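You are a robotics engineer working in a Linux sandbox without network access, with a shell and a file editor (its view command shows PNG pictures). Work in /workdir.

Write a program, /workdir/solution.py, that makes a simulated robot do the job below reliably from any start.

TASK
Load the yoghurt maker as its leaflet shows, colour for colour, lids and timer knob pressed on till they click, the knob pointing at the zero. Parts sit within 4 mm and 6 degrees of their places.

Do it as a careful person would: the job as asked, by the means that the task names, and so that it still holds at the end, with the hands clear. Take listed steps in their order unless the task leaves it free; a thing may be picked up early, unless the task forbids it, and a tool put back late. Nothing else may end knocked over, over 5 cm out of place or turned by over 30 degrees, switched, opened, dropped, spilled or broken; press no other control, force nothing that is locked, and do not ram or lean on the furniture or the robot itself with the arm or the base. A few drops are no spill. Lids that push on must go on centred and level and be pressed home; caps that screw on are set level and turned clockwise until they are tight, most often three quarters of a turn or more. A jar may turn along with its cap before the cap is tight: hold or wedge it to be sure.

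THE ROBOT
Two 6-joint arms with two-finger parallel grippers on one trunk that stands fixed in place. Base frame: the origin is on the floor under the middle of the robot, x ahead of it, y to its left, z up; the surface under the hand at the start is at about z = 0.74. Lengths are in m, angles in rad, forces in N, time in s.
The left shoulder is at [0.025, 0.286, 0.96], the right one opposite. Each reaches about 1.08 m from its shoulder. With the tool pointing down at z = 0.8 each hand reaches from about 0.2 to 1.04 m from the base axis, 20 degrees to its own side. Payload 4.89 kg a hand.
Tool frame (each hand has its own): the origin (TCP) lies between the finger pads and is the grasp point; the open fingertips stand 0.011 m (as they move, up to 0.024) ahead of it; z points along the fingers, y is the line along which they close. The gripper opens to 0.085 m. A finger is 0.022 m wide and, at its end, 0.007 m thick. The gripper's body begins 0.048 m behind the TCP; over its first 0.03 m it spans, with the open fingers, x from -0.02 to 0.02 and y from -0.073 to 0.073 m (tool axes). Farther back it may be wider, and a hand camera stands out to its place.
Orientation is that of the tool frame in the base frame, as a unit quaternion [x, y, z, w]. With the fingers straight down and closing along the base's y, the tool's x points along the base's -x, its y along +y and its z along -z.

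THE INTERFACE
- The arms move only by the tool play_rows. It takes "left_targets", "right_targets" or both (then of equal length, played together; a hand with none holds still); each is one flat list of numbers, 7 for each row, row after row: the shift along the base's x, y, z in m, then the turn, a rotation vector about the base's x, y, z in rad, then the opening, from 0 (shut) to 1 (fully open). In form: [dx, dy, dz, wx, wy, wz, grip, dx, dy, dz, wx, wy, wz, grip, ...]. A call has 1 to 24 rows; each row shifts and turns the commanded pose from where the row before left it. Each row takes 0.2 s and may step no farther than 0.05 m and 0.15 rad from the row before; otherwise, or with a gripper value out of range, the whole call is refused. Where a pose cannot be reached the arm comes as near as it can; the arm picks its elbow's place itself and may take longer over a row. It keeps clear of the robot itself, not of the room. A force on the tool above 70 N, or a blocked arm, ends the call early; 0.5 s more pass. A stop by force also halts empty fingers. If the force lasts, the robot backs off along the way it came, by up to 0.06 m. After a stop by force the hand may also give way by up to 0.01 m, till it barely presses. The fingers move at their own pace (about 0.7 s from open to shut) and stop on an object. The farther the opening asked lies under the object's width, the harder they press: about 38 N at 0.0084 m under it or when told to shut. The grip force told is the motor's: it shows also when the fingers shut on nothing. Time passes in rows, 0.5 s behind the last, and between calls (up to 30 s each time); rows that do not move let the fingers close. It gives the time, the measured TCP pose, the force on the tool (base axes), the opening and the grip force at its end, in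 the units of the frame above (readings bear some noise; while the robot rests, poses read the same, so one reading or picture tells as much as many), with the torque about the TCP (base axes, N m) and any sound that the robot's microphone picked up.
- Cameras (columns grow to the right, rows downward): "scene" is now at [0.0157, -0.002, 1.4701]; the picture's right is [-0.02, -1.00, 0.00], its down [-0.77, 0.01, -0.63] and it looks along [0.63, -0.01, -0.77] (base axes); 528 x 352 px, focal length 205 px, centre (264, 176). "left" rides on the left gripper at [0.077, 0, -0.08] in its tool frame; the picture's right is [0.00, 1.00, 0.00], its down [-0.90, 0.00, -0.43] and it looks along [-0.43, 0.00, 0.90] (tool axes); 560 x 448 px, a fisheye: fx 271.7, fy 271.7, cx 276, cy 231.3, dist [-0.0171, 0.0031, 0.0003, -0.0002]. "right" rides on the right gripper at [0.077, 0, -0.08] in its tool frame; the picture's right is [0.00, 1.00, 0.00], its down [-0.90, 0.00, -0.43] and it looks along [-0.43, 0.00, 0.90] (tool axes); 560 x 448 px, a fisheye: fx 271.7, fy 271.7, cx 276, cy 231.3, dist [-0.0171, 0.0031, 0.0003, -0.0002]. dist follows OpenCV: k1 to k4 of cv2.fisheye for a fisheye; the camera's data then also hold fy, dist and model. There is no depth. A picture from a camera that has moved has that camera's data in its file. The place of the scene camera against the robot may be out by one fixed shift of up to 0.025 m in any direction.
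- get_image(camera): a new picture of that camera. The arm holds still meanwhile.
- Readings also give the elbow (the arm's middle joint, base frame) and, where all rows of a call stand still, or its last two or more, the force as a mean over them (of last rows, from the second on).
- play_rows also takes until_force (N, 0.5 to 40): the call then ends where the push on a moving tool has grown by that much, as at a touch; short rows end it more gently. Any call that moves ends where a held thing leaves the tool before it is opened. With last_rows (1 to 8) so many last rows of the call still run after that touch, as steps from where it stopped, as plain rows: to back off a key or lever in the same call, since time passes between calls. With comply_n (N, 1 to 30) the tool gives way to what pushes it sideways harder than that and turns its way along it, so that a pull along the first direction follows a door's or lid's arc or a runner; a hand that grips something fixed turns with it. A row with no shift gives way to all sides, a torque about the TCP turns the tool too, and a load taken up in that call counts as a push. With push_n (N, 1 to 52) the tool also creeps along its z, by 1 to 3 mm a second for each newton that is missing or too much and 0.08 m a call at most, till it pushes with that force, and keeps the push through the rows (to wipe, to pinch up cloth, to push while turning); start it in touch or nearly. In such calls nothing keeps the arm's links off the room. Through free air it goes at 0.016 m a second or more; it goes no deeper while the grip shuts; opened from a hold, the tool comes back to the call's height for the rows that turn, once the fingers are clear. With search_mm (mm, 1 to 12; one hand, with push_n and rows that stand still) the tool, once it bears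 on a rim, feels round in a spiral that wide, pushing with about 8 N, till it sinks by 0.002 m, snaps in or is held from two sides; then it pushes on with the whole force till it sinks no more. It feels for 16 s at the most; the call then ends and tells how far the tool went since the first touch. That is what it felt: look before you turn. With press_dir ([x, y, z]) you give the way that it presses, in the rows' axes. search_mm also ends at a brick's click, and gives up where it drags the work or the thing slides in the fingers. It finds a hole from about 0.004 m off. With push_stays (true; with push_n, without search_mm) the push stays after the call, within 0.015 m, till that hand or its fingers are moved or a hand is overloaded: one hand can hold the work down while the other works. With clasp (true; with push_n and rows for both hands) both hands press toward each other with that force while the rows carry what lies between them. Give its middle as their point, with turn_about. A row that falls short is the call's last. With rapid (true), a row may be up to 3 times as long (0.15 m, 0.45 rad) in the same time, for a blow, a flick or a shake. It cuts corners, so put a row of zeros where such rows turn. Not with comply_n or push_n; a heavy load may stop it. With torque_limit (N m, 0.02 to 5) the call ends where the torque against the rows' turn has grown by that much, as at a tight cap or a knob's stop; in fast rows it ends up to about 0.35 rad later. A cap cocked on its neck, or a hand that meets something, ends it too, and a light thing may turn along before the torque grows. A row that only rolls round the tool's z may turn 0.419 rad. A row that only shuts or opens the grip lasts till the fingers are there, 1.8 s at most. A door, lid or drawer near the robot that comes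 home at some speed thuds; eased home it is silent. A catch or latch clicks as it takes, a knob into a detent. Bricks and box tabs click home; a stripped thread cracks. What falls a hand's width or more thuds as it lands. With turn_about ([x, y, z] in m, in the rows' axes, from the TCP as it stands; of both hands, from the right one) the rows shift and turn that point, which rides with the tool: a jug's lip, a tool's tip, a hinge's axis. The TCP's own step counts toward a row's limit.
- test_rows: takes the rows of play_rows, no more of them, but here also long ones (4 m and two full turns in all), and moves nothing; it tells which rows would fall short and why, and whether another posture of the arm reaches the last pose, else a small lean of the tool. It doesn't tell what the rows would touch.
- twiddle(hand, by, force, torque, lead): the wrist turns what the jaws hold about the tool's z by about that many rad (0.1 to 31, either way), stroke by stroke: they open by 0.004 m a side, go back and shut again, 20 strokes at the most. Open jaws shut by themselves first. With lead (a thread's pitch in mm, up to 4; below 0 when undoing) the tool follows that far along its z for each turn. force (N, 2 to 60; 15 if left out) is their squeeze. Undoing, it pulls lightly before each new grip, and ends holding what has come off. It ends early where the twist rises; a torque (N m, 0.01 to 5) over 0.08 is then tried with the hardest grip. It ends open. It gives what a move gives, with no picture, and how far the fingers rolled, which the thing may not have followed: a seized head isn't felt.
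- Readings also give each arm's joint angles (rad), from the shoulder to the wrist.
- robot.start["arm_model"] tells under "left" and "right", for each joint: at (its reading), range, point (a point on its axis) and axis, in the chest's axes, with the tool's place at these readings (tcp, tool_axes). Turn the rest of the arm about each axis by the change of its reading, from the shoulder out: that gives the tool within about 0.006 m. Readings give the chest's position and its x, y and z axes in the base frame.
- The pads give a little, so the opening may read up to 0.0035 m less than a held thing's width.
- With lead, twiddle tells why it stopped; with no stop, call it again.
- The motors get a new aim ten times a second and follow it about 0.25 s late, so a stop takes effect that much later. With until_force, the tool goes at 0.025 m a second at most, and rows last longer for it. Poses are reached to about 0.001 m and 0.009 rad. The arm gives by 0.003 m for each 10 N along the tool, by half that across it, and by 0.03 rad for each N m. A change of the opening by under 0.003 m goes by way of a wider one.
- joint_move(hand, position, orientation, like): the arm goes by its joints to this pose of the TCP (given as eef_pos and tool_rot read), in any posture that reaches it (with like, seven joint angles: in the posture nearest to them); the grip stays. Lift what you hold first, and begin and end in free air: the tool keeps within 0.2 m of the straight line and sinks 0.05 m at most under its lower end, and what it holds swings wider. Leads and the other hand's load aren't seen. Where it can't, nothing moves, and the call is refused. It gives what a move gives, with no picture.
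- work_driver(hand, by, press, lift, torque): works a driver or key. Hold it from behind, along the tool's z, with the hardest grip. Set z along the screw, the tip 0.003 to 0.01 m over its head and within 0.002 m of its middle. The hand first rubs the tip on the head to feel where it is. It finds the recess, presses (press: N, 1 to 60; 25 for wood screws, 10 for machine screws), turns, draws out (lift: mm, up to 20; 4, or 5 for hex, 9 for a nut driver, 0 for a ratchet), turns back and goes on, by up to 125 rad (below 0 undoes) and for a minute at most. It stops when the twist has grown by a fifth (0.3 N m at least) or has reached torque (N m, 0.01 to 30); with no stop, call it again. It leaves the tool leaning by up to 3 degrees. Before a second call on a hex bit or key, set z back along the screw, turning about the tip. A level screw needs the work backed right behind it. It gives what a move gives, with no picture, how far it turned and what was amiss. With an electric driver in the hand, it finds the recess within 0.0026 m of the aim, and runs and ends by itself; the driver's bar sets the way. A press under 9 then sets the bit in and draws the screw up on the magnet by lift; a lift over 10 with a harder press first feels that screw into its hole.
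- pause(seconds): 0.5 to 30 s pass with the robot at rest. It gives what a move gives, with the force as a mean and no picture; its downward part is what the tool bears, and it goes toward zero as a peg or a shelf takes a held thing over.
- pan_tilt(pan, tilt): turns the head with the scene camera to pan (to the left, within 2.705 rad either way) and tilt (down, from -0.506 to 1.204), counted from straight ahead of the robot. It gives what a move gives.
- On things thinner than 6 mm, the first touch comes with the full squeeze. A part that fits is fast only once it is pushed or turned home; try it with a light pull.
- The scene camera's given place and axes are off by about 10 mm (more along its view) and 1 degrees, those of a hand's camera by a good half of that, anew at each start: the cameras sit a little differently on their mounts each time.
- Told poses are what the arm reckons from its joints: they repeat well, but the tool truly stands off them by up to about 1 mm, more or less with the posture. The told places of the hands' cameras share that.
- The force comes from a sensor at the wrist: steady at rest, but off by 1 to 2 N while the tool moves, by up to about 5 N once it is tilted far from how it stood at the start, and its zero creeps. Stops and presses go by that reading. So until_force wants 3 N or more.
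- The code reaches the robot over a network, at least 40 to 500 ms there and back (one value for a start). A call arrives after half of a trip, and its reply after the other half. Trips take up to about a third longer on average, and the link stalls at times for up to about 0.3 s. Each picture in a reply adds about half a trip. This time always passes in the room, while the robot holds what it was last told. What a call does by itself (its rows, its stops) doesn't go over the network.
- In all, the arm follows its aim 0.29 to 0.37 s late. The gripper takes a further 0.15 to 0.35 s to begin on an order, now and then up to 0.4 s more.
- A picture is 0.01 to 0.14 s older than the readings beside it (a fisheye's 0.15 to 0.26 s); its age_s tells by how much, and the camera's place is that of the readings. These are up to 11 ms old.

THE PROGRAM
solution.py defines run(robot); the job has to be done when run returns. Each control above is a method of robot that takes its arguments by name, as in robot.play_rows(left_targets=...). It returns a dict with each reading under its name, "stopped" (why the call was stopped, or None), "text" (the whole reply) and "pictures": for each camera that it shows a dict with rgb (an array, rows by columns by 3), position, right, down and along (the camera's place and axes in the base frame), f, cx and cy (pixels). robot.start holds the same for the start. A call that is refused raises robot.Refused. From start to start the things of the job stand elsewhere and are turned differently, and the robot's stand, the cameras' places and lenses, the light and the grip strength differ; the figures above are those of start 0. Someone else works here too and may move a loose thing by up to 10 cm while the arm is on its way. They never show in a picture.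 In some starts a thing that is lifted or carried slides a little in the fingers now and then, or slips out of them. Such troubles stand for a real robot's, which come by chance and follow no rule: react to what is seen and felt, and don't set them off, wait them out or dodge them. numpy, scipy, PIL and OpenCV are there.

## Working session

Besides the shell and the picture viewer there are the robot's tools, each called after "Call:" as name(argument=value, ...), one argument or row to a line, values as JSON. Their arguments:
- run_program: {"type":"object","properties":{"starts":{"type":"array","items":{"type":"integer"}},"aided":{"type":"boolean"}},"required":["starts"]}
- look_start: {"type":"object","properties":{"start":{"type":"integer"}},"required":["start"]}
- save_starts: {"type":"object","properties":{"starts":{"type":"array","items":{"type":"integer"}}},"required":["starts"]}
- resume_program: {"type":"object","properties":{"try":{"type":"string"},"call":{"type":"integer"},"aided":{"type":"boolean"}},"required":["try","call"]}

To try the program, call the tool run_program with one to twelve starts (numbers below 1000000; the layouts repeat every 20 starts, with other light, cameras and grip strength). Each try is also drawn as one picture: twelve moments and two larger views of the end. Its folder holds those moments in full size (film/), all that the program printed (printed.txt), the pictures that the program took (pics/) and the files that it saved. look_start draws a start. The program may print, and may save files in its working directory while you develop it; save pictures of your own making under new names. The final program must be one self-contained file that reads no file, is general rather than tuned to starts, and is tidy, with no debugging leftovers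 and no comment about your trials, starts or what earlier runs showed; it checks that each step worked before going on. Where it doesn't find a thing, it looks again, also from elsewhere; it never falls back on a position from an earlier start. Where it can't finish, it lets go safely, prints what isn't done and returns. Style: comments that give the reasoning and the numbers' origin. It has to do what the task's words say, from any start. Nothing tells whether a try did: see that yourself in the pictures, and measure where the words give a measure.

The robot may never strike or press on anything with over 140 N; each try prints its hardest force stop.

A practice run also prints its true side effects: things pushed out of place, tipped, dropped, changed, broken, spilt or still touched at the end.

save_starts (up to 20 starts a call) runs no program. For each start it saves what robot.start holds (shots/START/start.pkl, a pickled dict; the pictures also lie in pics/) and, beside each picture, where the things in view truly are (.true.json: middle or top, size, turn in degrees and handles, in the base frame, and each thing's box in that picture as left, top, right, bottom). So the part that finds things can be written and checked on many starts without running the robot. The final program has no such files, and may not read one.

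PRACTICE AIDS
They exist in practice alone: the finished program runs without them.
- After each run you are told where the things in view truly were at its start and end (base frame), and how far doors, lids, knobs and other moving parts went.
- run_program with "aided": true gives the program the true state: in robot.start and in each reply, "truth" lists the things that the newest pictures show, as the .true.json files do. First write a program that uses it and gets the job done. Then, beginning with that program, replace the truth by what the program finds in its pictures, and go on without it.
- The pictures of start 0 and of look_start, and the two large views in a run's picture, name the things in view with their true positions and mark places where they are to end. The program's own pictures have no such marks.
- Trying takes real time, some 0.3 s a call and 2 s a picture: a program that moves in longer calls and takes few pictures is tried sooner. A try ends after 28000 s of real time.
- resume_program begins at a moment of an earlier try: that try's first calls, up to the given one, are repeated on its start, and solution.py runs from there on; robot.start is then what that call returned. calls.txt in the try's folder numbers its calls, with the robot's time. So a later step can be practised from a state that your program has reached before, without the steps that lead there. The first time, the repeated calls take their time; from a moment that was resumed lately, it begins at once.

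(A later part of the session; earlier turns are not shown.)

View /workdir/runs/041_start210/film.png

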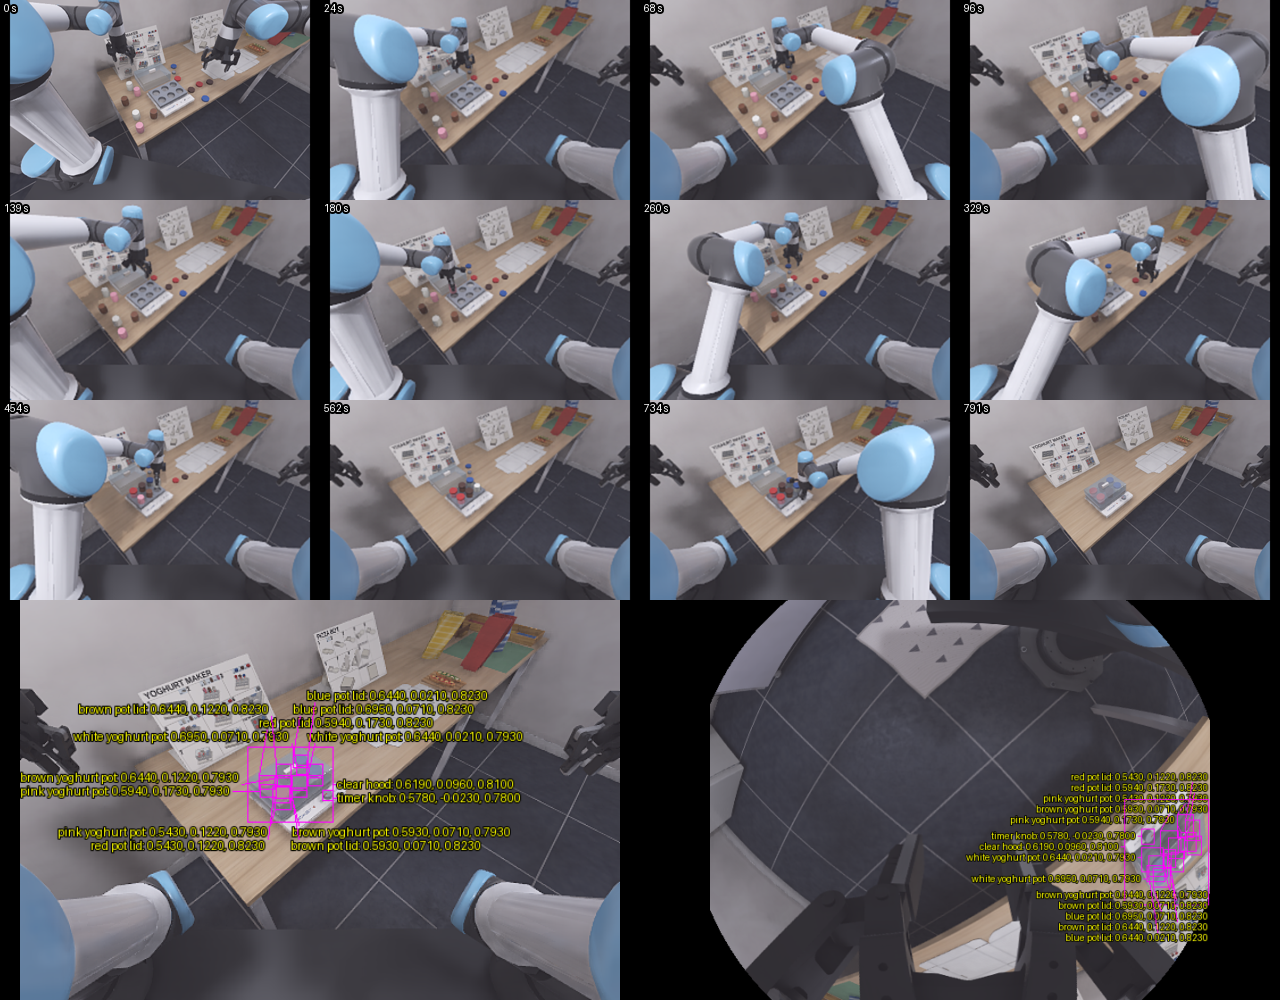

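```bash
cd /workdir; cmp sol.py solution.py && echo same; grep -n -i -E "truth|open\(|pickle|debug|trial|earlier|\bruns?\b|layout|practice|todo" solution.py; grep -n -i "start" solution.py | grep "#\|\"\"\"" ; python3 - <<'E'
import ast,re
s=open('solution.py').read(); t=ast.parse(s)
names=[n.name for n in ast.walk(t) if isinstance(n,(ast.FunctionDef,ast.ClassDef))]+[x.id for n in t.body if isinstance(n,ast.Assign) for tg in n.targets for x in ast.walk(tg) if isinstance(x,ast.Name)]+[a.asname or a.name for n in t.body if isinstance(n,(ast.Import,ast.ImportFrom)) for a in n.names]
print('unused:',[n for n in names if len(re.findall(r'\b'+n+r'\b',s))<2])
E
```

```text
same
106:# console, x points to the right and y to the back. The wells run from left to right, the back row first.
124:# The knob's x runs along its red pointer.
277:        """For many poses of the part: how well edges run along its contour, with its colour inside."""
1362:def run(robot):
558:    """Poses from start to goal, no more than stride and turn apart."""
763:        spare = min(0.001, self.posture(start)[0] - 0.002)  # a hand at the end of its reach may still leave it
unused: ['__str__']
```

Call:
run_program(
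  starts=[220,221,222,223,224,225,226,227,228,229],
)

```text
start 220: the program ran to its end; ended at 666 s after 372 calls; force stops 0; side effects: none; picture: runs/042_start220/film.png
truly, at the start (base frame, m): pink yoghurt pot middle [0.357, 0.005, 0.773], turned 143.0 degrees; brown yoghurt pot middle [0.423, -0.043, 0.773], turned -8.0 degrees; white yoghurt pot middle [0.411, 0.093, 0.773], turned -43.0 degrees; pink yoghurt pot middle [0.621, 0.136, 0.773], turned 67.0 degrees; brown yoghurt pot middle [0.689, 0.213, 0.773], turned 54.0 degrees; white yoghurt pot middle [0.51, 0.088, 0.773], turned 42.0 degrees; clear hood middle [0.793, 0.046, 0.79], turned 133.0 degrees; red pot lid middle [0.852, -0.133, 0.747], turned -34.0 degrees; brown pot lid middle [0.825, -0.311, 0.747], turned 44.0 degrees; blue pot lid middle [0.696, -0.313, 0.747], turned 33.0 degrees; red pot lid middle [0.846, -0.41, 0.747], turned -180.0 degrees; brown pot lid middle [0.784, -0.214, 0.747], turned 141.0 degrees; blue pot lid middle [0.924, -0.189, 0.747], turned 80.0 degrees; timer knob middle [1.024, -0.056, 0.749], turned -150.0 degrees; yoghurt maker middle [0.636, -0.1, 0.761], turned -45.0 degrees; yoghurt maker leaflet middle [0.921, 0.221, 0.873], turned -45.0 degrees
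truly, at the end (base frame, m): pink yoghurt pot middle [0.578, -0.055, 0.793], turned -72.0 degrees; brown yoghurt pot middle [0.68, -0.055, 0.793], turned 28.0 degrees; white yoghurt pot middle [0.732, -0.106, 0.793], turned -38.0 degrees; pink yoghurt pot middle [0.629, -0.004, 0.793], turned -168.0 degrees; brown yoghurt pot middle [0.629, -0.106, 0.793], turned -78.0 degrees; white yoghurt pot middle [0.68, -0.157, 0.793], turned -82.0 degrees; clear hood middle [0.654, -0.082, 0.81], turned 135.0 degrees; red pot lid middle [0.578, -0.055, 0.823], turned -169.0 degrees; brown pot lid middle [0.629, -0.106, 0.823], turned -46.0 degrees; blue pot lid middle [0.732, -0.106, 0.823], turned 13.0 degrees; red pot lid middle [0.629, -0.004, 0.823], turned -61.0 degrees; brown pot lid middle [0.68, -0.055, 0.823], turned 147.0 degrees; blue pot lid middle [0.68, -0.157, 0.823], turned -16.0 degrees; timer knob middle [0.613, -0.2, 0.78], turned -45.0 degrees
truly, parts that move: pizza box lid flap turns from 90 (shut) to 0 (open) degrees: 0 at the start, 0 to 0 on the way, 0 at the end; pizza box left lid wing turns from 90 (shut) to 0 (open) degrees: 0 at the start, 0 to 0 on the way, 0 at the end; pizza box right lid wing turns from 90 (shut) to 0 (open) degrees: 0 at the start, 0 to 0 on the way, 0 at the end; pizza box lid turns from 90 (shut) to 0 (open) degrees: 0 at the start, 0 to 0 on the way, 0 at the end
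The yoghurt maker is loaded.

start 221: the program ran to its end; ended at 923 s after 519 calls; force stops 0; side effects: none; picture: runs/042_start221/film.png
truly, at the start (base frame, m): pink yoghurt pot middle [0.395, 0.238, 0.773], turned -44.0 degrees; brown yoghurt pot middle [0.424, 0.088, 0.773], turned 152.0 degrees; white yoghurt pot middle [0.527, 0.312, 0.773], turned 157.0 degrees; pink yoghurt pot middle [0.665, 0.344, 0.773], turned -42.0 degrees; brown yoghurt pot middle [0.566, 0.236, 0.773], turned 120.0 degrees; white yoghurt pot middle [0.478, 0.185, 0.773], turned 38.0 degrees; clear hood middle [0.794, 0.202, 0.79], turned -50.0 degrees; red pot lid middle [0.846, -0.016, 0.747], turned -144.0 degrees; brown pot lid middle [0.906, -0.087, 0.747], turned -35.0 degrees; blue pot lid middle [0.72, -0.195, 0.747], turned -148.0 degrees; red pot lid middle [0.86, -0.177, 0.747], turned 119.0 degrees; brown pot lid middle [0.792, -0.089, 0.747], turned 134.0 degrees; blue pot lid middle [1.041, -0.067, 0.747], turned -162.0 degrees; yoghurt maker middle [0.636, 0.042, 0.761], turned -45.0 degrees; yoghurt maker leaflet middle [0.951, 0.357, 0.873], turned -45.0 degrees
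truly, at the end (base frame, m): pink yoghurt pot middle [0.578, 0.087, 0.793], turned 86.0 degrees; brown yoghurt pot middle [0.681, 0.086, 0.793], turned 172.0 degrees; white yoghurt pot middle [0.68, -0.015, 0.793], turned 17.0 degrees; pink yoghurt pot middle [0.631, 0.137, 0.793], turned 64.0 degrees; brown yoghurt pot middle [0.628, 0.035, 0.793], turned -35.0 degrees; white yoghurt pot middle [0.731, 0.035, 0.793], turned 36.0 degrees; clear hood middle [0.655, 0.061, 0.81], turned -45.0 degrees; red pot lid middle [0.578, 0.087, 0.823], turned 16.0 degrees; brown pot lid middle [0.628, 0.035, 0.823], turned -140.0 degrees; blue pot lid middle [0.731, 0.035, 0.823], turned -178.0 degrees; red pot lid middle [0.631, 0.137, 0.823], turned -142.0 degrees; brown pot lid middle [0.681, 0.086, 0.823], turned 120.0 degrees; blue pot lid middle [0.68, -0.015, 0.823], turned 97.0 degrees; timer knob middle [0.613, -0.059, 0.78], turned -45.0 degrees
truly, parts that move: pizza box lid flap turns from 90 (shut) to 0 (open) degrees: 0 at the start, 0 to 0 on the way, 0 at the end; pizza box left lid wing turns from 90 (shut) to 0 (open) degrees: 0 at the start, 0 to 0 on the way, 0 at the end; pizza box lid turns from 90 (shut) to 0 (open) degrees: 0 at the start, 0 to 0 on the way, 0 at the end; pizza box right lid wing turns from 90 (shut) to 0 (open) degrees: 0 at the start, 0 to 0 on the way, 0 at the end
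Trouble on the way to putting in the hood: the left hand was stopped: stopped in row 8 (left hand): the held thing left the tool; the commanded pose is now the measured one.
The yoghurt maker is loaded.

start 222: the program ran to its end; ended at 672 s after 388 calls; force stops 0; side effects: none; picture: runs/042_start222/film.png
truly, at the start (base frame, m): pink yoghurt pot middle [0.342, 0.025, 0.773], turned 133.0 degrees; brown yoghurt pot middle [0.379, -0.062, 0.773], turned 78.0 degrees; white yoghurt pot middle [0.441, 0.107, 0.773], turned 157.0 degrees; pink yoghurt pot middle [0.523, 0.18, 0.773], turned -124.0 degrees; brown yoghurt pot middle [0.654, 0.258, 0.773], turned 128.0 degrees; white yoghurt pot middle [0.464, -0.004, 0.773], turned 164.0 degrees; clear hood middle [0.768, 0.085, 0.79], turned -53.0 degrees; red pot lid middle [0.931, -0.134, 0.747], turned 130.0 degrees; brown pot lid middle [0.847, -0.345, 0.747], turned -171.0 degrees; blue pot lid middle [0.718, -0.32, 0.747], turned 13.0 degrees; red pot lid middle [0.785, -0.407, 0.747], turned 126.0 degrees; brown pot lid middle [0.833, -0.207, 0.747], turned -170.0 degrees; blue pot lid middle [0.976, -0.237, 0.747], turned -157.0 degrees; timer knob middle [0.861, -0.069, 0.749], turned 2.0 degrees; yoghurt maker middle [0.636, -0.1, 0.761], turned -45.0 degrees
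truly, at the end (base frame, m): pink yoghurt pot middle [0.63, -0.003, 0.793], turned -78.0 degrees; brown yoghurt pot middle [0.68, -0.055, 0.793], turned 117.0 degrees; white yoghurt pot middle [0.731, -0.106, 0.793], turned 162.0 degrees; pink yoghurt pot middle [0.578, -0.055, 0.793], turned 22.0 degrees; brown yoghurt pot middle [0.629, -0.106, 0.793], turned 43.0 degrees; white yoghurt pot middle [0.681, -0.157, 0.793], turned 109.0 degrees; clear hood middle [0.654, -0.08, 0.81], turned -45.0 degrees; red pot lid middle [0.578, -0.055, 0.823], turned -51.0 degrees; brown pot lid middle [0.68, -0.055, 0.823], turned -167.0 degrees; blue pot lid middle [0.731, -0.106, 0.823], turned -2.0 degrees; red pot lid middle [0.63, -0.003, 0.823], turned -114.0 degrees; brown pot lid middle [0.629, -0.106, 0.823], turned 96.0 degrees; blue pot lid middle [0.681, -0.157, 0.823], turned 109.0 degrees; timer knob middle [0.613, -0.2, 0.78], turned -45.0 degrees
truly, parts that move: pizza box lid flap turns from 90 (shut) to 0 (open) degrees: 0 at the start, 0 to 0 on the way, 0 at the end; pizza box left lid wing turns from 90 (shut) to 0 (open) degrees: 0 at the start, 0 to 0 on the way, 0 at the end; pizza box right lid wing turns from 90 (shut) to 0 (open) degrees: 0 at the start, 0 to 0 on the way, 0 at the end; pizza box lid turns from 90 (shut) to 0 (open) degrees: 0 at the start, 0 to 0 on the way, 0 at the end
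The yoghurt maker is loaded.

start 223: the program ran to its end; ended at 707 s after 372 calls; force stops 0; side effects: none; picture: runs/042_start223/film.png
truly, at the start (base frame, m): pink yoghurt pot middle [0.349, 0.163, 0.773], turned 154.0 degrees; brown yoghurt pot middle [0.4, 0.086, 0.773], turned -89.0 degrees; white yoghurt pot middle [0.476, 0.257, 0.773], turned 140.0 degrees; pink yoghurt pot middle [0.54, 0.329, 0.773], turned -120.0 degrees; brown yoghurt pot middle [0.611, 0.256, 0.773], turned -28.0 degrees; white yoghurt pot middle [0.508, 0.154, 0.773], turned 138.0 degrees; clear hood middle [0.769, 0.156, 0.79], turned 142.0 degrees; red pot lid middle [0.848, -0.012, 0.747], turned -52.0 degrees; brown pot lid middle [0.842, -0.202, 0.747], turned -164.0 degrees; blue pot lid middle [0.633, -0.201, 0.747], turned 138.0 degrees; red pot lid middle [0.789, -0.278, 0.747], turned -126.0 degrees; brown pot lid middle [0.695, -0.16, 0.747], turned 130.0 degrees; blue pot lid middle [0.879, -0.106, 0.747], turned -107.0 degrees; timer knob middle [0.915, 0.029, 0.749], turned 69.0 degrees; yoghurt maker leaflet middle [0.914, 0.31, 0.873], turned -44.0 degrees; yoghurt maker middle [0.6, 0.006, 0.761], turned -45.0 degrees
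truly, at the end (base frame, m): pink yoghurt pot middle [0.543, 0.052, 0.793], turned -72.0 degrees; brown yoghurt pot middle [0.594, 0.001, 0.793], turned 136.0 degrees; white yoghurt pot middle [0.645, -0.051, 0.793], turned 0.0 degrees; pink yoghurt pot middle [0.594, 0.101, 0.793], turned -15.0 degrees; brown yoghurt pot middle [0.645, 0.05, 0.793], turned -28.0 degrees; white yoghurt pot middle [0.696, 0.0, 0.793], turned 133.0 degrees; clear hood middle [0.619, 0.026, 0.81], turned 135.0 degrees; red pot lid middle [0.543, 0.052, 0.823], turned 153.0 degrees; brown pot lid middle [0.645, 0.05, 0.823], turned -169.0 degrees; blue pot lid middle [0.645, -0.051, 0.823], turned 62.0 degrees; red pot lid middle [0.594, 0.101, 0.823], turned -15.0 degrees; brown pot lid middle [0.594, 0.001, 0.823], turned 31.0 degrees; blue pot lid middle [0.696, 0.0, 0.823], turned -138.0 degrees; timer knob middle [0.578, -0.094, 0.78], turned -45.0 degrees
truly, parts that move: pizza box lid flap turns from 90 (shut) to 0 (open) degrees: 0 at the start, 0 to 0 on the way, 0 at the end; pizza box left lid wing turns from 90 (shut) to 0 (open) degrees: 0 at the start, 0 to 0 on the way, 0 at the end; pizza box right lid wing turns from 90 (shut) to 0 (open) degrees: 0 at the start, 0 to 0 on the way, 0 at the end; pizza box lid turns from 90 (shut) to 0 (open) degrees: 0 at the start, 0 to 0 on the way, 0 at the end
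The yoghurt maker is loaded.

start 224: the program ran to its end; ended at 812 s after 436 calls; force stops 0; side effects: none; picture: runs/042_start224/film.png
truly, at the start (base frame, m): pink yoghurt pot middle [0.597, 0.226, 0.773], turned 3.0 degrees; brown yoghurt pot middle [0.442, 0.032, 0.773], turned 5.0 degrees; white yoghurt pot middle [0.344, 0.071, 0.773], turned -125.0 degrees; pink yoghurt pot middle [0.665, 0.331, 0.773], turned 22.0 degrees; brown yoghurt pot middle [0.49, 0.103, 0.773], turned 119.0 degrees; white yoghurt pot middle [0.409, 0.145, 0.773], turned -160.0 degrees; clear hood middle [0.801, 0.125, 0.79], turned 137.0 degrees; red pot lid middle [0.893, -0.219, 0.747], turned 30.0 degrees; brown pot lid middle [0.836, -0.309, 0.747], turned 159.0 degrees; blue pot lid middle [0.705, -0.253, 0.747], turned -120.0 degrees; red pot lid middle [0.769, -0.356, 0.747], turned -131.0 degrees; brown pot lid middle [0.84, -0.1, 0.747], turned 161.0 degrees; blue pot lid middle [0.953, -0.024, 0.747], turned -53.0 degrees; timer knob middle [1.003, -0.079, 0.749], turned -138.0 degrees; yoghurt maker middle [0.636, -0.029, 0.761], turned -45.0 degrees
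truly, at the end (base frame, m): pink yoghurt pot middle [0.578, 0.016, 0.793], turned 148.0 degrees; brown yoghurt pot middle [0.629, -0.034, 0.793], turned -93.0 degrees; white yoghurt pot middle [0.68, -0.087, 0.793], turned 100.0 degrees; pink yoghurt pot middle [0.629, 0.067, 0.793], turned 127.0 degrees; brown yoghurt pot middle [0.68, 0.016, 0.793], turned 114.0 degrees; white yoghurt pot middle [0.731, -0.035, 0.793], turned -160.0 degrees; clear hood middle [0.654, -0.01, 0.81], turned 135.0 degrees; red pot lid middle [0.629, 0.067, 0.823], turned 143.0 degrees; brown pot lid middle [0.629, -0.034, 0.823], turned 73.0 degrees; blue pot lid middle [0.731, -0.035, 0.823], turned -146.0 degrees; red pot lid middle [0.578, 0.016, 0.823], turned 55.0 degrees; brown pot lid middle [0.68, 0.016, 0.823], turned 146.0 degrees; blue pot lid middle [0.68, -0.087, 0.823], turned -159.0 degrees; timer knob middle [0.613, -0.129, 0.78], turned -44.0 degrees
truly, parts that move: pizza box lid flap turns from 90 (shut) to 0 (open) degrees: 0 at the start, 0 to 0 on the way, 0 at the end; pizza box left lid wing turns from 90 (shut) to 0 (open) degrees: 0 at the start, 0 to 0 on the way, 0 at the end; pizza box lid turns from 90 (shut) to 0 (open) degrees: 0 at the start, 0 to 0 on the way, 0 at the end; pizza box right lid wing turns from 90 (shut) to 0 (open) degrees: 0 at the start, 0 to 0 on the way, 0 at the end
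Trouble on the way to putting in the brown lid: the right hand was stopped: stopped in row 10 (right hand): the held thing left the tool; the commanded pose is now the measured one.
The yoghurt maker is loaded.

start 225: the program ran to its end; ended at 663 s after 352 calls; force stops 0; side effects: none; picture: runs/042_start225/film.png
truly, at the start (base frame, m): pink yoghurt pot middle [0.536, 0.131, 0.773], turned -70.0 degrees; brown yoghurt pot middle [0.459, 0.061, 0.773], turned -69.0 degrees; white yoghurt pot middle [0.391, 0.112, 0.773], turned -119.0 degrees; pink yoghurt pot middle [0.591, 0.201, 0.773], turned 51.0 degrees; brown yoghurt pot middle [0.525, 0.255, 0.773], turned 123.0 degrees; white yoghurt pot middle [0.314, 0.038, 0.773], turned -165.0 degrees; clear hood middle [0.751, 0.09, 0.79], turned 137.0 degrees; red pot lid middle [0.779, -0.119, 0.747], turned 56.0 degrees; brown pot lid middle [0.761, -0.297, 0.747], turned 150.0 degrees; blue pot lid middle [0.662, -0.284, 0.747], turned 55.0 degrees; red pot lid middle [0.8, -0.377, 0.747], turned -33.0 degrees; brown pot lid middle [0.725, -0.198, 0.747], turned 163.0 degrees; blue pot lid middle [0.876, -0.235, 0.747], turned -1.0 degrees; timer knob middle [0.862, -0.142, 0.749], turned 167.0 degrees; yoghurt maker middle [0.6, -0.064, 0.761], turned -45.0 degrees
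truly, at the end (base frame, m): pink yoghurt pot middle [0.544, -0.02, 0.793], turned 76.0 degrees; brown yoghurt pot middle [0.594, -0.07, 0.793], turned -175.0 degrees; white yoghurt pot middle [0.645, -0.121, 0.793], turned 106.0 degrees; pink yoghurt pot middle [0.593, 0.032, 0.793], turned 171.0 degrees; brown yoghurt pot middle [0.646, -0.02, 0.793], turned 122.0 degrees; white yoghurt pot middle [0.696, -0.071, 0.793], turned -144.0 degrees; clear hood middle [0.62, -0.045, 0.81], turned 135.0 degrees; red pot lid middle [0.544, -0.02, 0.823], turned 125.0 degrees; brown pot lid middle [0.646, -0.02, 0.823], turned 150.0 degrees; blue pot lid middle [0.696, -0.071, 0.823], turned 36.0 degrees; red pot lid middle [0.593, 0.032, 0.823], turned 80.0 degrees; brown pot lid middle [0.594, -0.07, 0.823], turned 68.0 degrees; blue pot lid middle [0.645, -0.121, 0.823], turned -96.0 degrees; timer knob middle [0.578, -0.165, 0.78], turned -44.0 degrees
truly, parts that move: pizza box lid flap turns from 90 (shut) to 0 (open) degrees: 0 at the start, 0 to 0 on the way, 0 at the end; pizza box left lid wing turns from 90 (shut) to 0 (open) degrees: 0 at the start, 0 to 0 on the way, 0 at the end; pizza box right lid wing turns from 90 (shut) to 0 (open) degrees: 0 at the start, 0 to 0 on the way, 0 at the end; pizza box lid turns from 90 (shut) to 0 (open) degrees: 0 at the start, 0 to 0 on the way, 0 at the end
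The yoghurt maker is loaded.

start 226: the program ran to its end; ended at 669 s after 382 calls; force stops 0; side effects: none; picture: runs/042_start226/film.png
truly, at the start (base frame, m): pink yoghurt pot middle [0.328, 0.243, 0.773], turned -33.0 degrees; brown yoghurt pot middle [0.359, 0.092, 0.773], turned -80.0 degrees; white yoghurt pot middle [0.518, 0.352, 0.773], turned -60.0 degrees; pink yoghurt pot middle [0.466, 0.216, 0.773], turned -137.0 degrees; brown yoghurt pot middle [0.412, 0.269, 0.773], turned -149.0 degrees; white yoghurt pot middle [0.434, 0.146, 0.773], turned 134.0 degrees; clear hood middle [0.716, 0.209, 0.79], turned 132.0 degrees; red pot lid middle [0.806, -0.026, 0.747], turned -56.0 degrees; brown pot lid middle [0.815, -0.141, 0.747], turned 150.0 degrees; blue pot lid middle [0.675, -0.212, 0.747], turned -172.0 degrees; red pot lid middle [0.763, -0.25, 0.747], turned -73.0 degrees; brown pot lid middle [0.69, -0.075, 0.747], turned 116.0 degrees; blue pot lid middle [0.939, -0.056, 0.747], turned 90.0 degrees; timer knob middle [0.916, 0.037, 0.749], turned 82.0 degrees; pizza box lid flap middle [0.89, -0.231, 0.741], turned to 0.0 degrees (shut 90.0, open 0.0); pizza box left lid wing middle [0.891, -0.385, 0.741], turned to 0.0 degrees (shut 90.0, open 0.0)
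truly, at the end (base frame, m): pink yoghurt pot middle [0.508, 0.086, 0.793], turned 97.0 degrees; brown yoghurt pot middle [0.61, 0.087, 0.793], turned -56.0 degrees; white yoghurt pot middle [0.66, 0.035, 0.793], turned -89.0 degrees; pink yoghurt pot middle [0.558, 0.138, 0.793], turned 43.0 degrees; brown yoghurt pot middle [0.558, 0.036, 0.793], turned 66.0 degrees; white yoghurt pot middle [0.609, -0.015, 0.793], turned 64.0 degrees; clear hood middle [0.585, 0.061, 0.81], turned 135.0 degrees; red pot lid middle [0.558, 0.138, 0.823], turned 74.0 degrees; brown pot lid middle [0.558, 0.036, 0.823], turned 50.0 degrees; blue pot lid middle [0.66, 0.035, 0.823], turned -157.0 degrees; red pot lid middle [0.508, 0.086, 0.823], turned 102.0 degrees; brown pot lid middle [0.61, 0.087, 0.823], turned 147.0 degrees; blue pot lid middle [0.609, -0.015, 0.823], turned -9.0 degrees; timer knob middle [0.542, -0.059, 0.78], turned -45.0 degrees
truly, parts that move: pizza box lid flap turns from 90 (shut) to 0 (open) degrees: 0 at the start, 0 to 0 on the way, 0 at the end; pizza box left lid wing turns from 90 (shut) to 0 (open) degrees: 0 at the start, 0 to 0 on the way, 0 at the end; pizza box right lid wing turns from 90 (shut) to 0 (open) degrees: 0 at the start, 0 to 0 on the way, 0 at the end; pizza box lid turns from 90 (shut) to 0 (open) degrees: 0 at the start, 0 to 0 on the way, 0 at the end
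The yoghurt maker is loaded.

start 227: the program ran to its end; ended at 942 s after 483 calls; force stops 0; side effects: none; picture: runs/042_start227/film.png
truly, at the start (base frame, m): pink yoghurt pot middle [0.456, 0.12, 0.773], turned -174.0 degrees; brown yoghurt pot middle [0.479, 0.01, 0.773], turned -121.0 degrees; white yoghurt pot middle [0.547, 0.195, 0.773], turned 125.0 degrees; pink yoghurt pot middle [0.552, 0.059, 0.773], turned 35.0 degrees; brown yoghurt pot middle [0.637, 0.181, 0.773], turned 42.0 degrees; white yoghurt pot middle [0.655, 0.281, 0.773], turned -144.0 degrees; clear hood middle [0.854, 0.146, 0.79], turned -52.0 degrees; red pot lid middle [0.949, -0.05, 0.747], turned -131.0 degrees; brown pot lid middle [0.905, -0.208, 0.747], turned 31.0 degrees; blue pot lid middle [0.787, -0.244, 0.747], turned 141.0 degrees; red pot lid middle [0.876, -0.329, 0.747], turned 121.0 degrees; brown pot lid middle [0.891, -0.109, 0.747], turned 148.0 degrees; blue pot lid middle [1.008, -0.102, 0.747], turned 148.0 degrees; timer knob middle [1.045, 0.034, 0.749], turned 67.0 degrees; yoghurt maker middle [0.706, -0.029, 0.761], turned -45.0 degrees; yoghurt maker leaflet middle [1.022, 0.286, 0.873], turned -45.0 degrees
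truly, at the end (base frame, m): pink yoghurt pot middle [0.649, 0.016, 0.793], turned -29.0 degrees; brown yoghurt pot middle [0.7, -0.035, 0.793], turned 114.0 degrees; white yoghurt pot middle [0.802, -0.035, 0.793], turned 115.0 degrees; pink yoghurt pot middle [0.7, 0.067, 0.793], turned 170.0 degrees; brown yoghurt pot middle [0.751, 0.015, 0.793], turned 47.0 degrees; white yoghurt pot middle [0.751, -0.087, 0.793], turned 125.0 degrees; clear hood middle [0.726, -0.01, 0.81], turned -45.0 degrees; red pot lid middle [0.649, 0.016, 0.823], turned 44.0 degrees; brown pot lid middle [0.751, 0.015, 0.823], turned 26.0 degrees; blue pot lid middle [0.802, -0.035, 0.823], turned 117.0 degrees; red pot lid middle [0.7, 0.067, 0.823], turned -124.0 degrees; brown pot lid middle [0.7, -0.035, 0.823], turned 50.0 degrees; blue pot lid middle [0.751, -0.087, 0.823], turned 49.0 degrees; timer knob middle [0.684, -0.129, 0.78], turned -45.0 degrees
truly, parts that move: pizza box lid flap turns from 90 (shut) to 0 (open) degrees: 0 at the start, 0 to 0 on the way, 0 at the end; pizza box left lid wing turns from 90 (shut) to 0 (open) degrees: 0 at the start, 0 to 0 on the way, 0 at the end; pizza box lid turns from 90 (shut) to 0 (open) degrees: 0 at the start, 0 to 0 on the way, 0 at the end; pizza box right lid wing turns from 90 (shut) to 0 (open) degrees: 0 at the start, 0 to 0 on the way, 0 at the end
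Trouble on the way to putting in the brown lid: the brown lid is not where it should be.
The yoghurt maker is loaded.

start 228: the program ran to its end; ended at 808 s after 388 calls; force stops 0; side effects: none; picture: runs/042_start228/film.png
truly, at the start (base frame, m): pink yoghurt pot middle [0.367, 0.108, 0.773], turned -171.0 degrees; brown yoghurt pot middle [0.46, 0.066, 0.773], turned 159.0 degrees; white yoghurt pot middle [0.577, 0.313, 0.773], turned -66.0 degrees; pink yoghurt pot middle [0.519, 0.223, 0.773], turned 140.0 degrees; brown yoghurt pot middle [0.619, 0.215, 0.773], turned -34.0 degrees; white yoghurt pot middle [0.542, 0.128, 0.773], turned 95.0 degrees; clear hood middle [0.764, 0.1, 0.79], turned 135.0 degrees; red pot lid middle [0.783, -0.253, 0.747], turned 143.0 degrees; brown pot lid middle [0.844, -0.18, 0.747], turned 119.0 degrees; blue pot lid middle [0.66, -0.24, 0.747], turned 132.0 degrees; red pot lid middle [0.774, -0.375, 0.747], turned 114.0 degrees; brown pot lid middle [0.728, -0.172, 0.747], turned 132.0 degrees; blue pot lid middle [0.953, -0.118, 0.747], turned 30.0 degrees; timer knob middle [0.9, 0.016, 0.749], turned 77.0 degrees; yoghurt maker middle [0.6, -0.064, 0.761], turned -45.0 degrees
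truly, at the end (base frame, m): pink yoghurt pot middle [0.543, -0.019, 0.793], turned -31.0 degrees; brown yoghurt pot middle [0.645, -0.02, 0.793], turned 179.0 degrees; white yoghurt pot middle [0.695, -0.07, 0.793], turned -91.0 degrees; pink yoghurt pot middle [0.594, 0.031, 0.793], turned -100.0 degrees; brown yoghurt pot middle [0.594, -0.07, 0.793], turned -119.0 degrees; white yoghurt pot middle [0.646, -0.122, 0.793], turned -35.0 degrees; clear hood middle [0.619, -0.046, 0.81], turned 135.0 degrees; red pot lid middle [0.543, -0.019, 0.823], turned -42.0 degrees; brown pot lid middle [0.645, -0.02, 0.823], turned 110.0 degrees; blue pot lid middle [0.695, -0.07, 0.823], turned 137.0 degrees; red pot lid middle [0.594, 0.031, 0.823], turned -131.0 degrees; brown pot lid middle [0.594, -0.07, 0.823], turned 62.0 degrees; blue pot lid middle [0.646, -0.122, 0.823], turned -70.0 degrees; timer knob middle [0.578, -0.165, 0.78], turned -46.0 degrees
truly, parts that move: pizza box lid flap turns from 90 (shut) to 0 (open) degrees: 0 at the start, 0 to 0 on the way, 0 at the end; pizza box left lid wing turns from 90 (shut) to 0 (open) degrees: 0 at the start, 0 to 0 on the way, 0 at the end; pizza box right lid wing turns from 90 (shut) to 0 (open) degrees: 0 at the start, 0 to 0 on the way, 0 at the end
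The yoghurt maker is loaded.

start 229: the program ran to its end; ended at 836 s after 428 calls; force stops 0; side effects: none; picture: runs/042_start229/film.png
truly, at the start (base frame, m): pink yoghurt pot middle [0.597, 0.106, 0.773], turned 58.0 degrees; brown yoghurt pot middle [0.445, 0.015, 0.773], turned -171.0 degrees; white yoghurt pot middle [0.475, 0.115, 0.773], turned 124.0 degrees; pink yoghurt pot middle [0.642, 0.255, 0.773], turned -76.0 degrees; brown yoghurt pot middle [0.508, 0.19, 0.773], turned -30.0 degrees; white yoghurt pot middle [0.533, 0.065, 0.773], turned 143.0 degrees; clear hood middle [0.835, 0.1, 0.79], turned 135.0 degrees; red pot lid middle [0.902, -0.134, 0.747], turned -162.0 degrees; brown pot lid middle [0.938, -0.255, 0.747], turned 117.0 degrees; blue pot lid middle [0.719, -0.266, 0.747], turned 98.0 degrees; red pot lid middle [0.793, -0.322, 0.747], turned -116.0 degrees; brown pot lid middle [0.814, -0.194, 0.747], turned 167.0 degrees; blue pot lid middle [0.995, -0.073, 0.747], turned 117.0 degrees; yoghurt maker middle [0.671, -0.064, 0.761], turned -45.0 degrees; yoghurt maker leaflet middle [0.929, 0.286, 0.873], turned -44.0 degrees
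truly, at the end (base frame, m): pink yoghurt pot middle [0.665, 0.032, 0.793], turned 178.0 degrees; brown yoghurt pot middle [0.716, -0.02, 0.793], turned 148.0 degrees; white yoghurt pot middle [0.715, -0.122, 0.793], turned 55.0 degrees; pink yoghurt pot middle [0.614, -0.02, 0.793], turned 115.0 degrees; brown yoghurt pot middle [0.664, -0.07, 0.793], turned -140.0 degrees; white yoghurt pot middle [0.767, -0.071, 0.793], turned 124.0 degrees; clear hood middle [0.69, -0.045, 0.81], turned 135.0 degrees; red pot lid middle [0.614, -0.02, 0.823], turned 8.0 degrees; brown pot lid middle [0.664, -0.07, 0.823], turned 28.0 degrees; blue pot lid middle [0.767, -0.071, 0.823], turned 83.0 degrees; red pot lid middle [0.665, 0.032, 0.823], turned -2.0 degrees; brown pot lid middle [0.716, -0.02, 0.823], turned 162.0 degrees; blue pot lid middle [0.715, -0.122, 0.823], turned 17.0 degrees; timer knob middle [0.648, -0.165, 0.78], turned -45.0 degrees
truly, parts that move: pizza box lid flap turns from 90 (shut) to 0 (open) degrees: 0 at the start, 0 to 0 on the way, 0 at the end; pizza box left lid wing turns from 90 (shut) to 0 (open) degrees: 0 at the start, 0 to 0 on the way, 0 at the end; pizza box lid turns from 90 (shut) to 0 (open) degrees: 0 at the start, 0 to 0 on the way, 0 at the end; pizza box right lid wing turns from 90 (shut) to 0 (open) degrees: 0 at the start, 0 to 0 on the way, 0 at the end
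Trouble on the way to putting in the pink pot: the pink pot is not where it should be.
The yoghurt maker is loaded.
```

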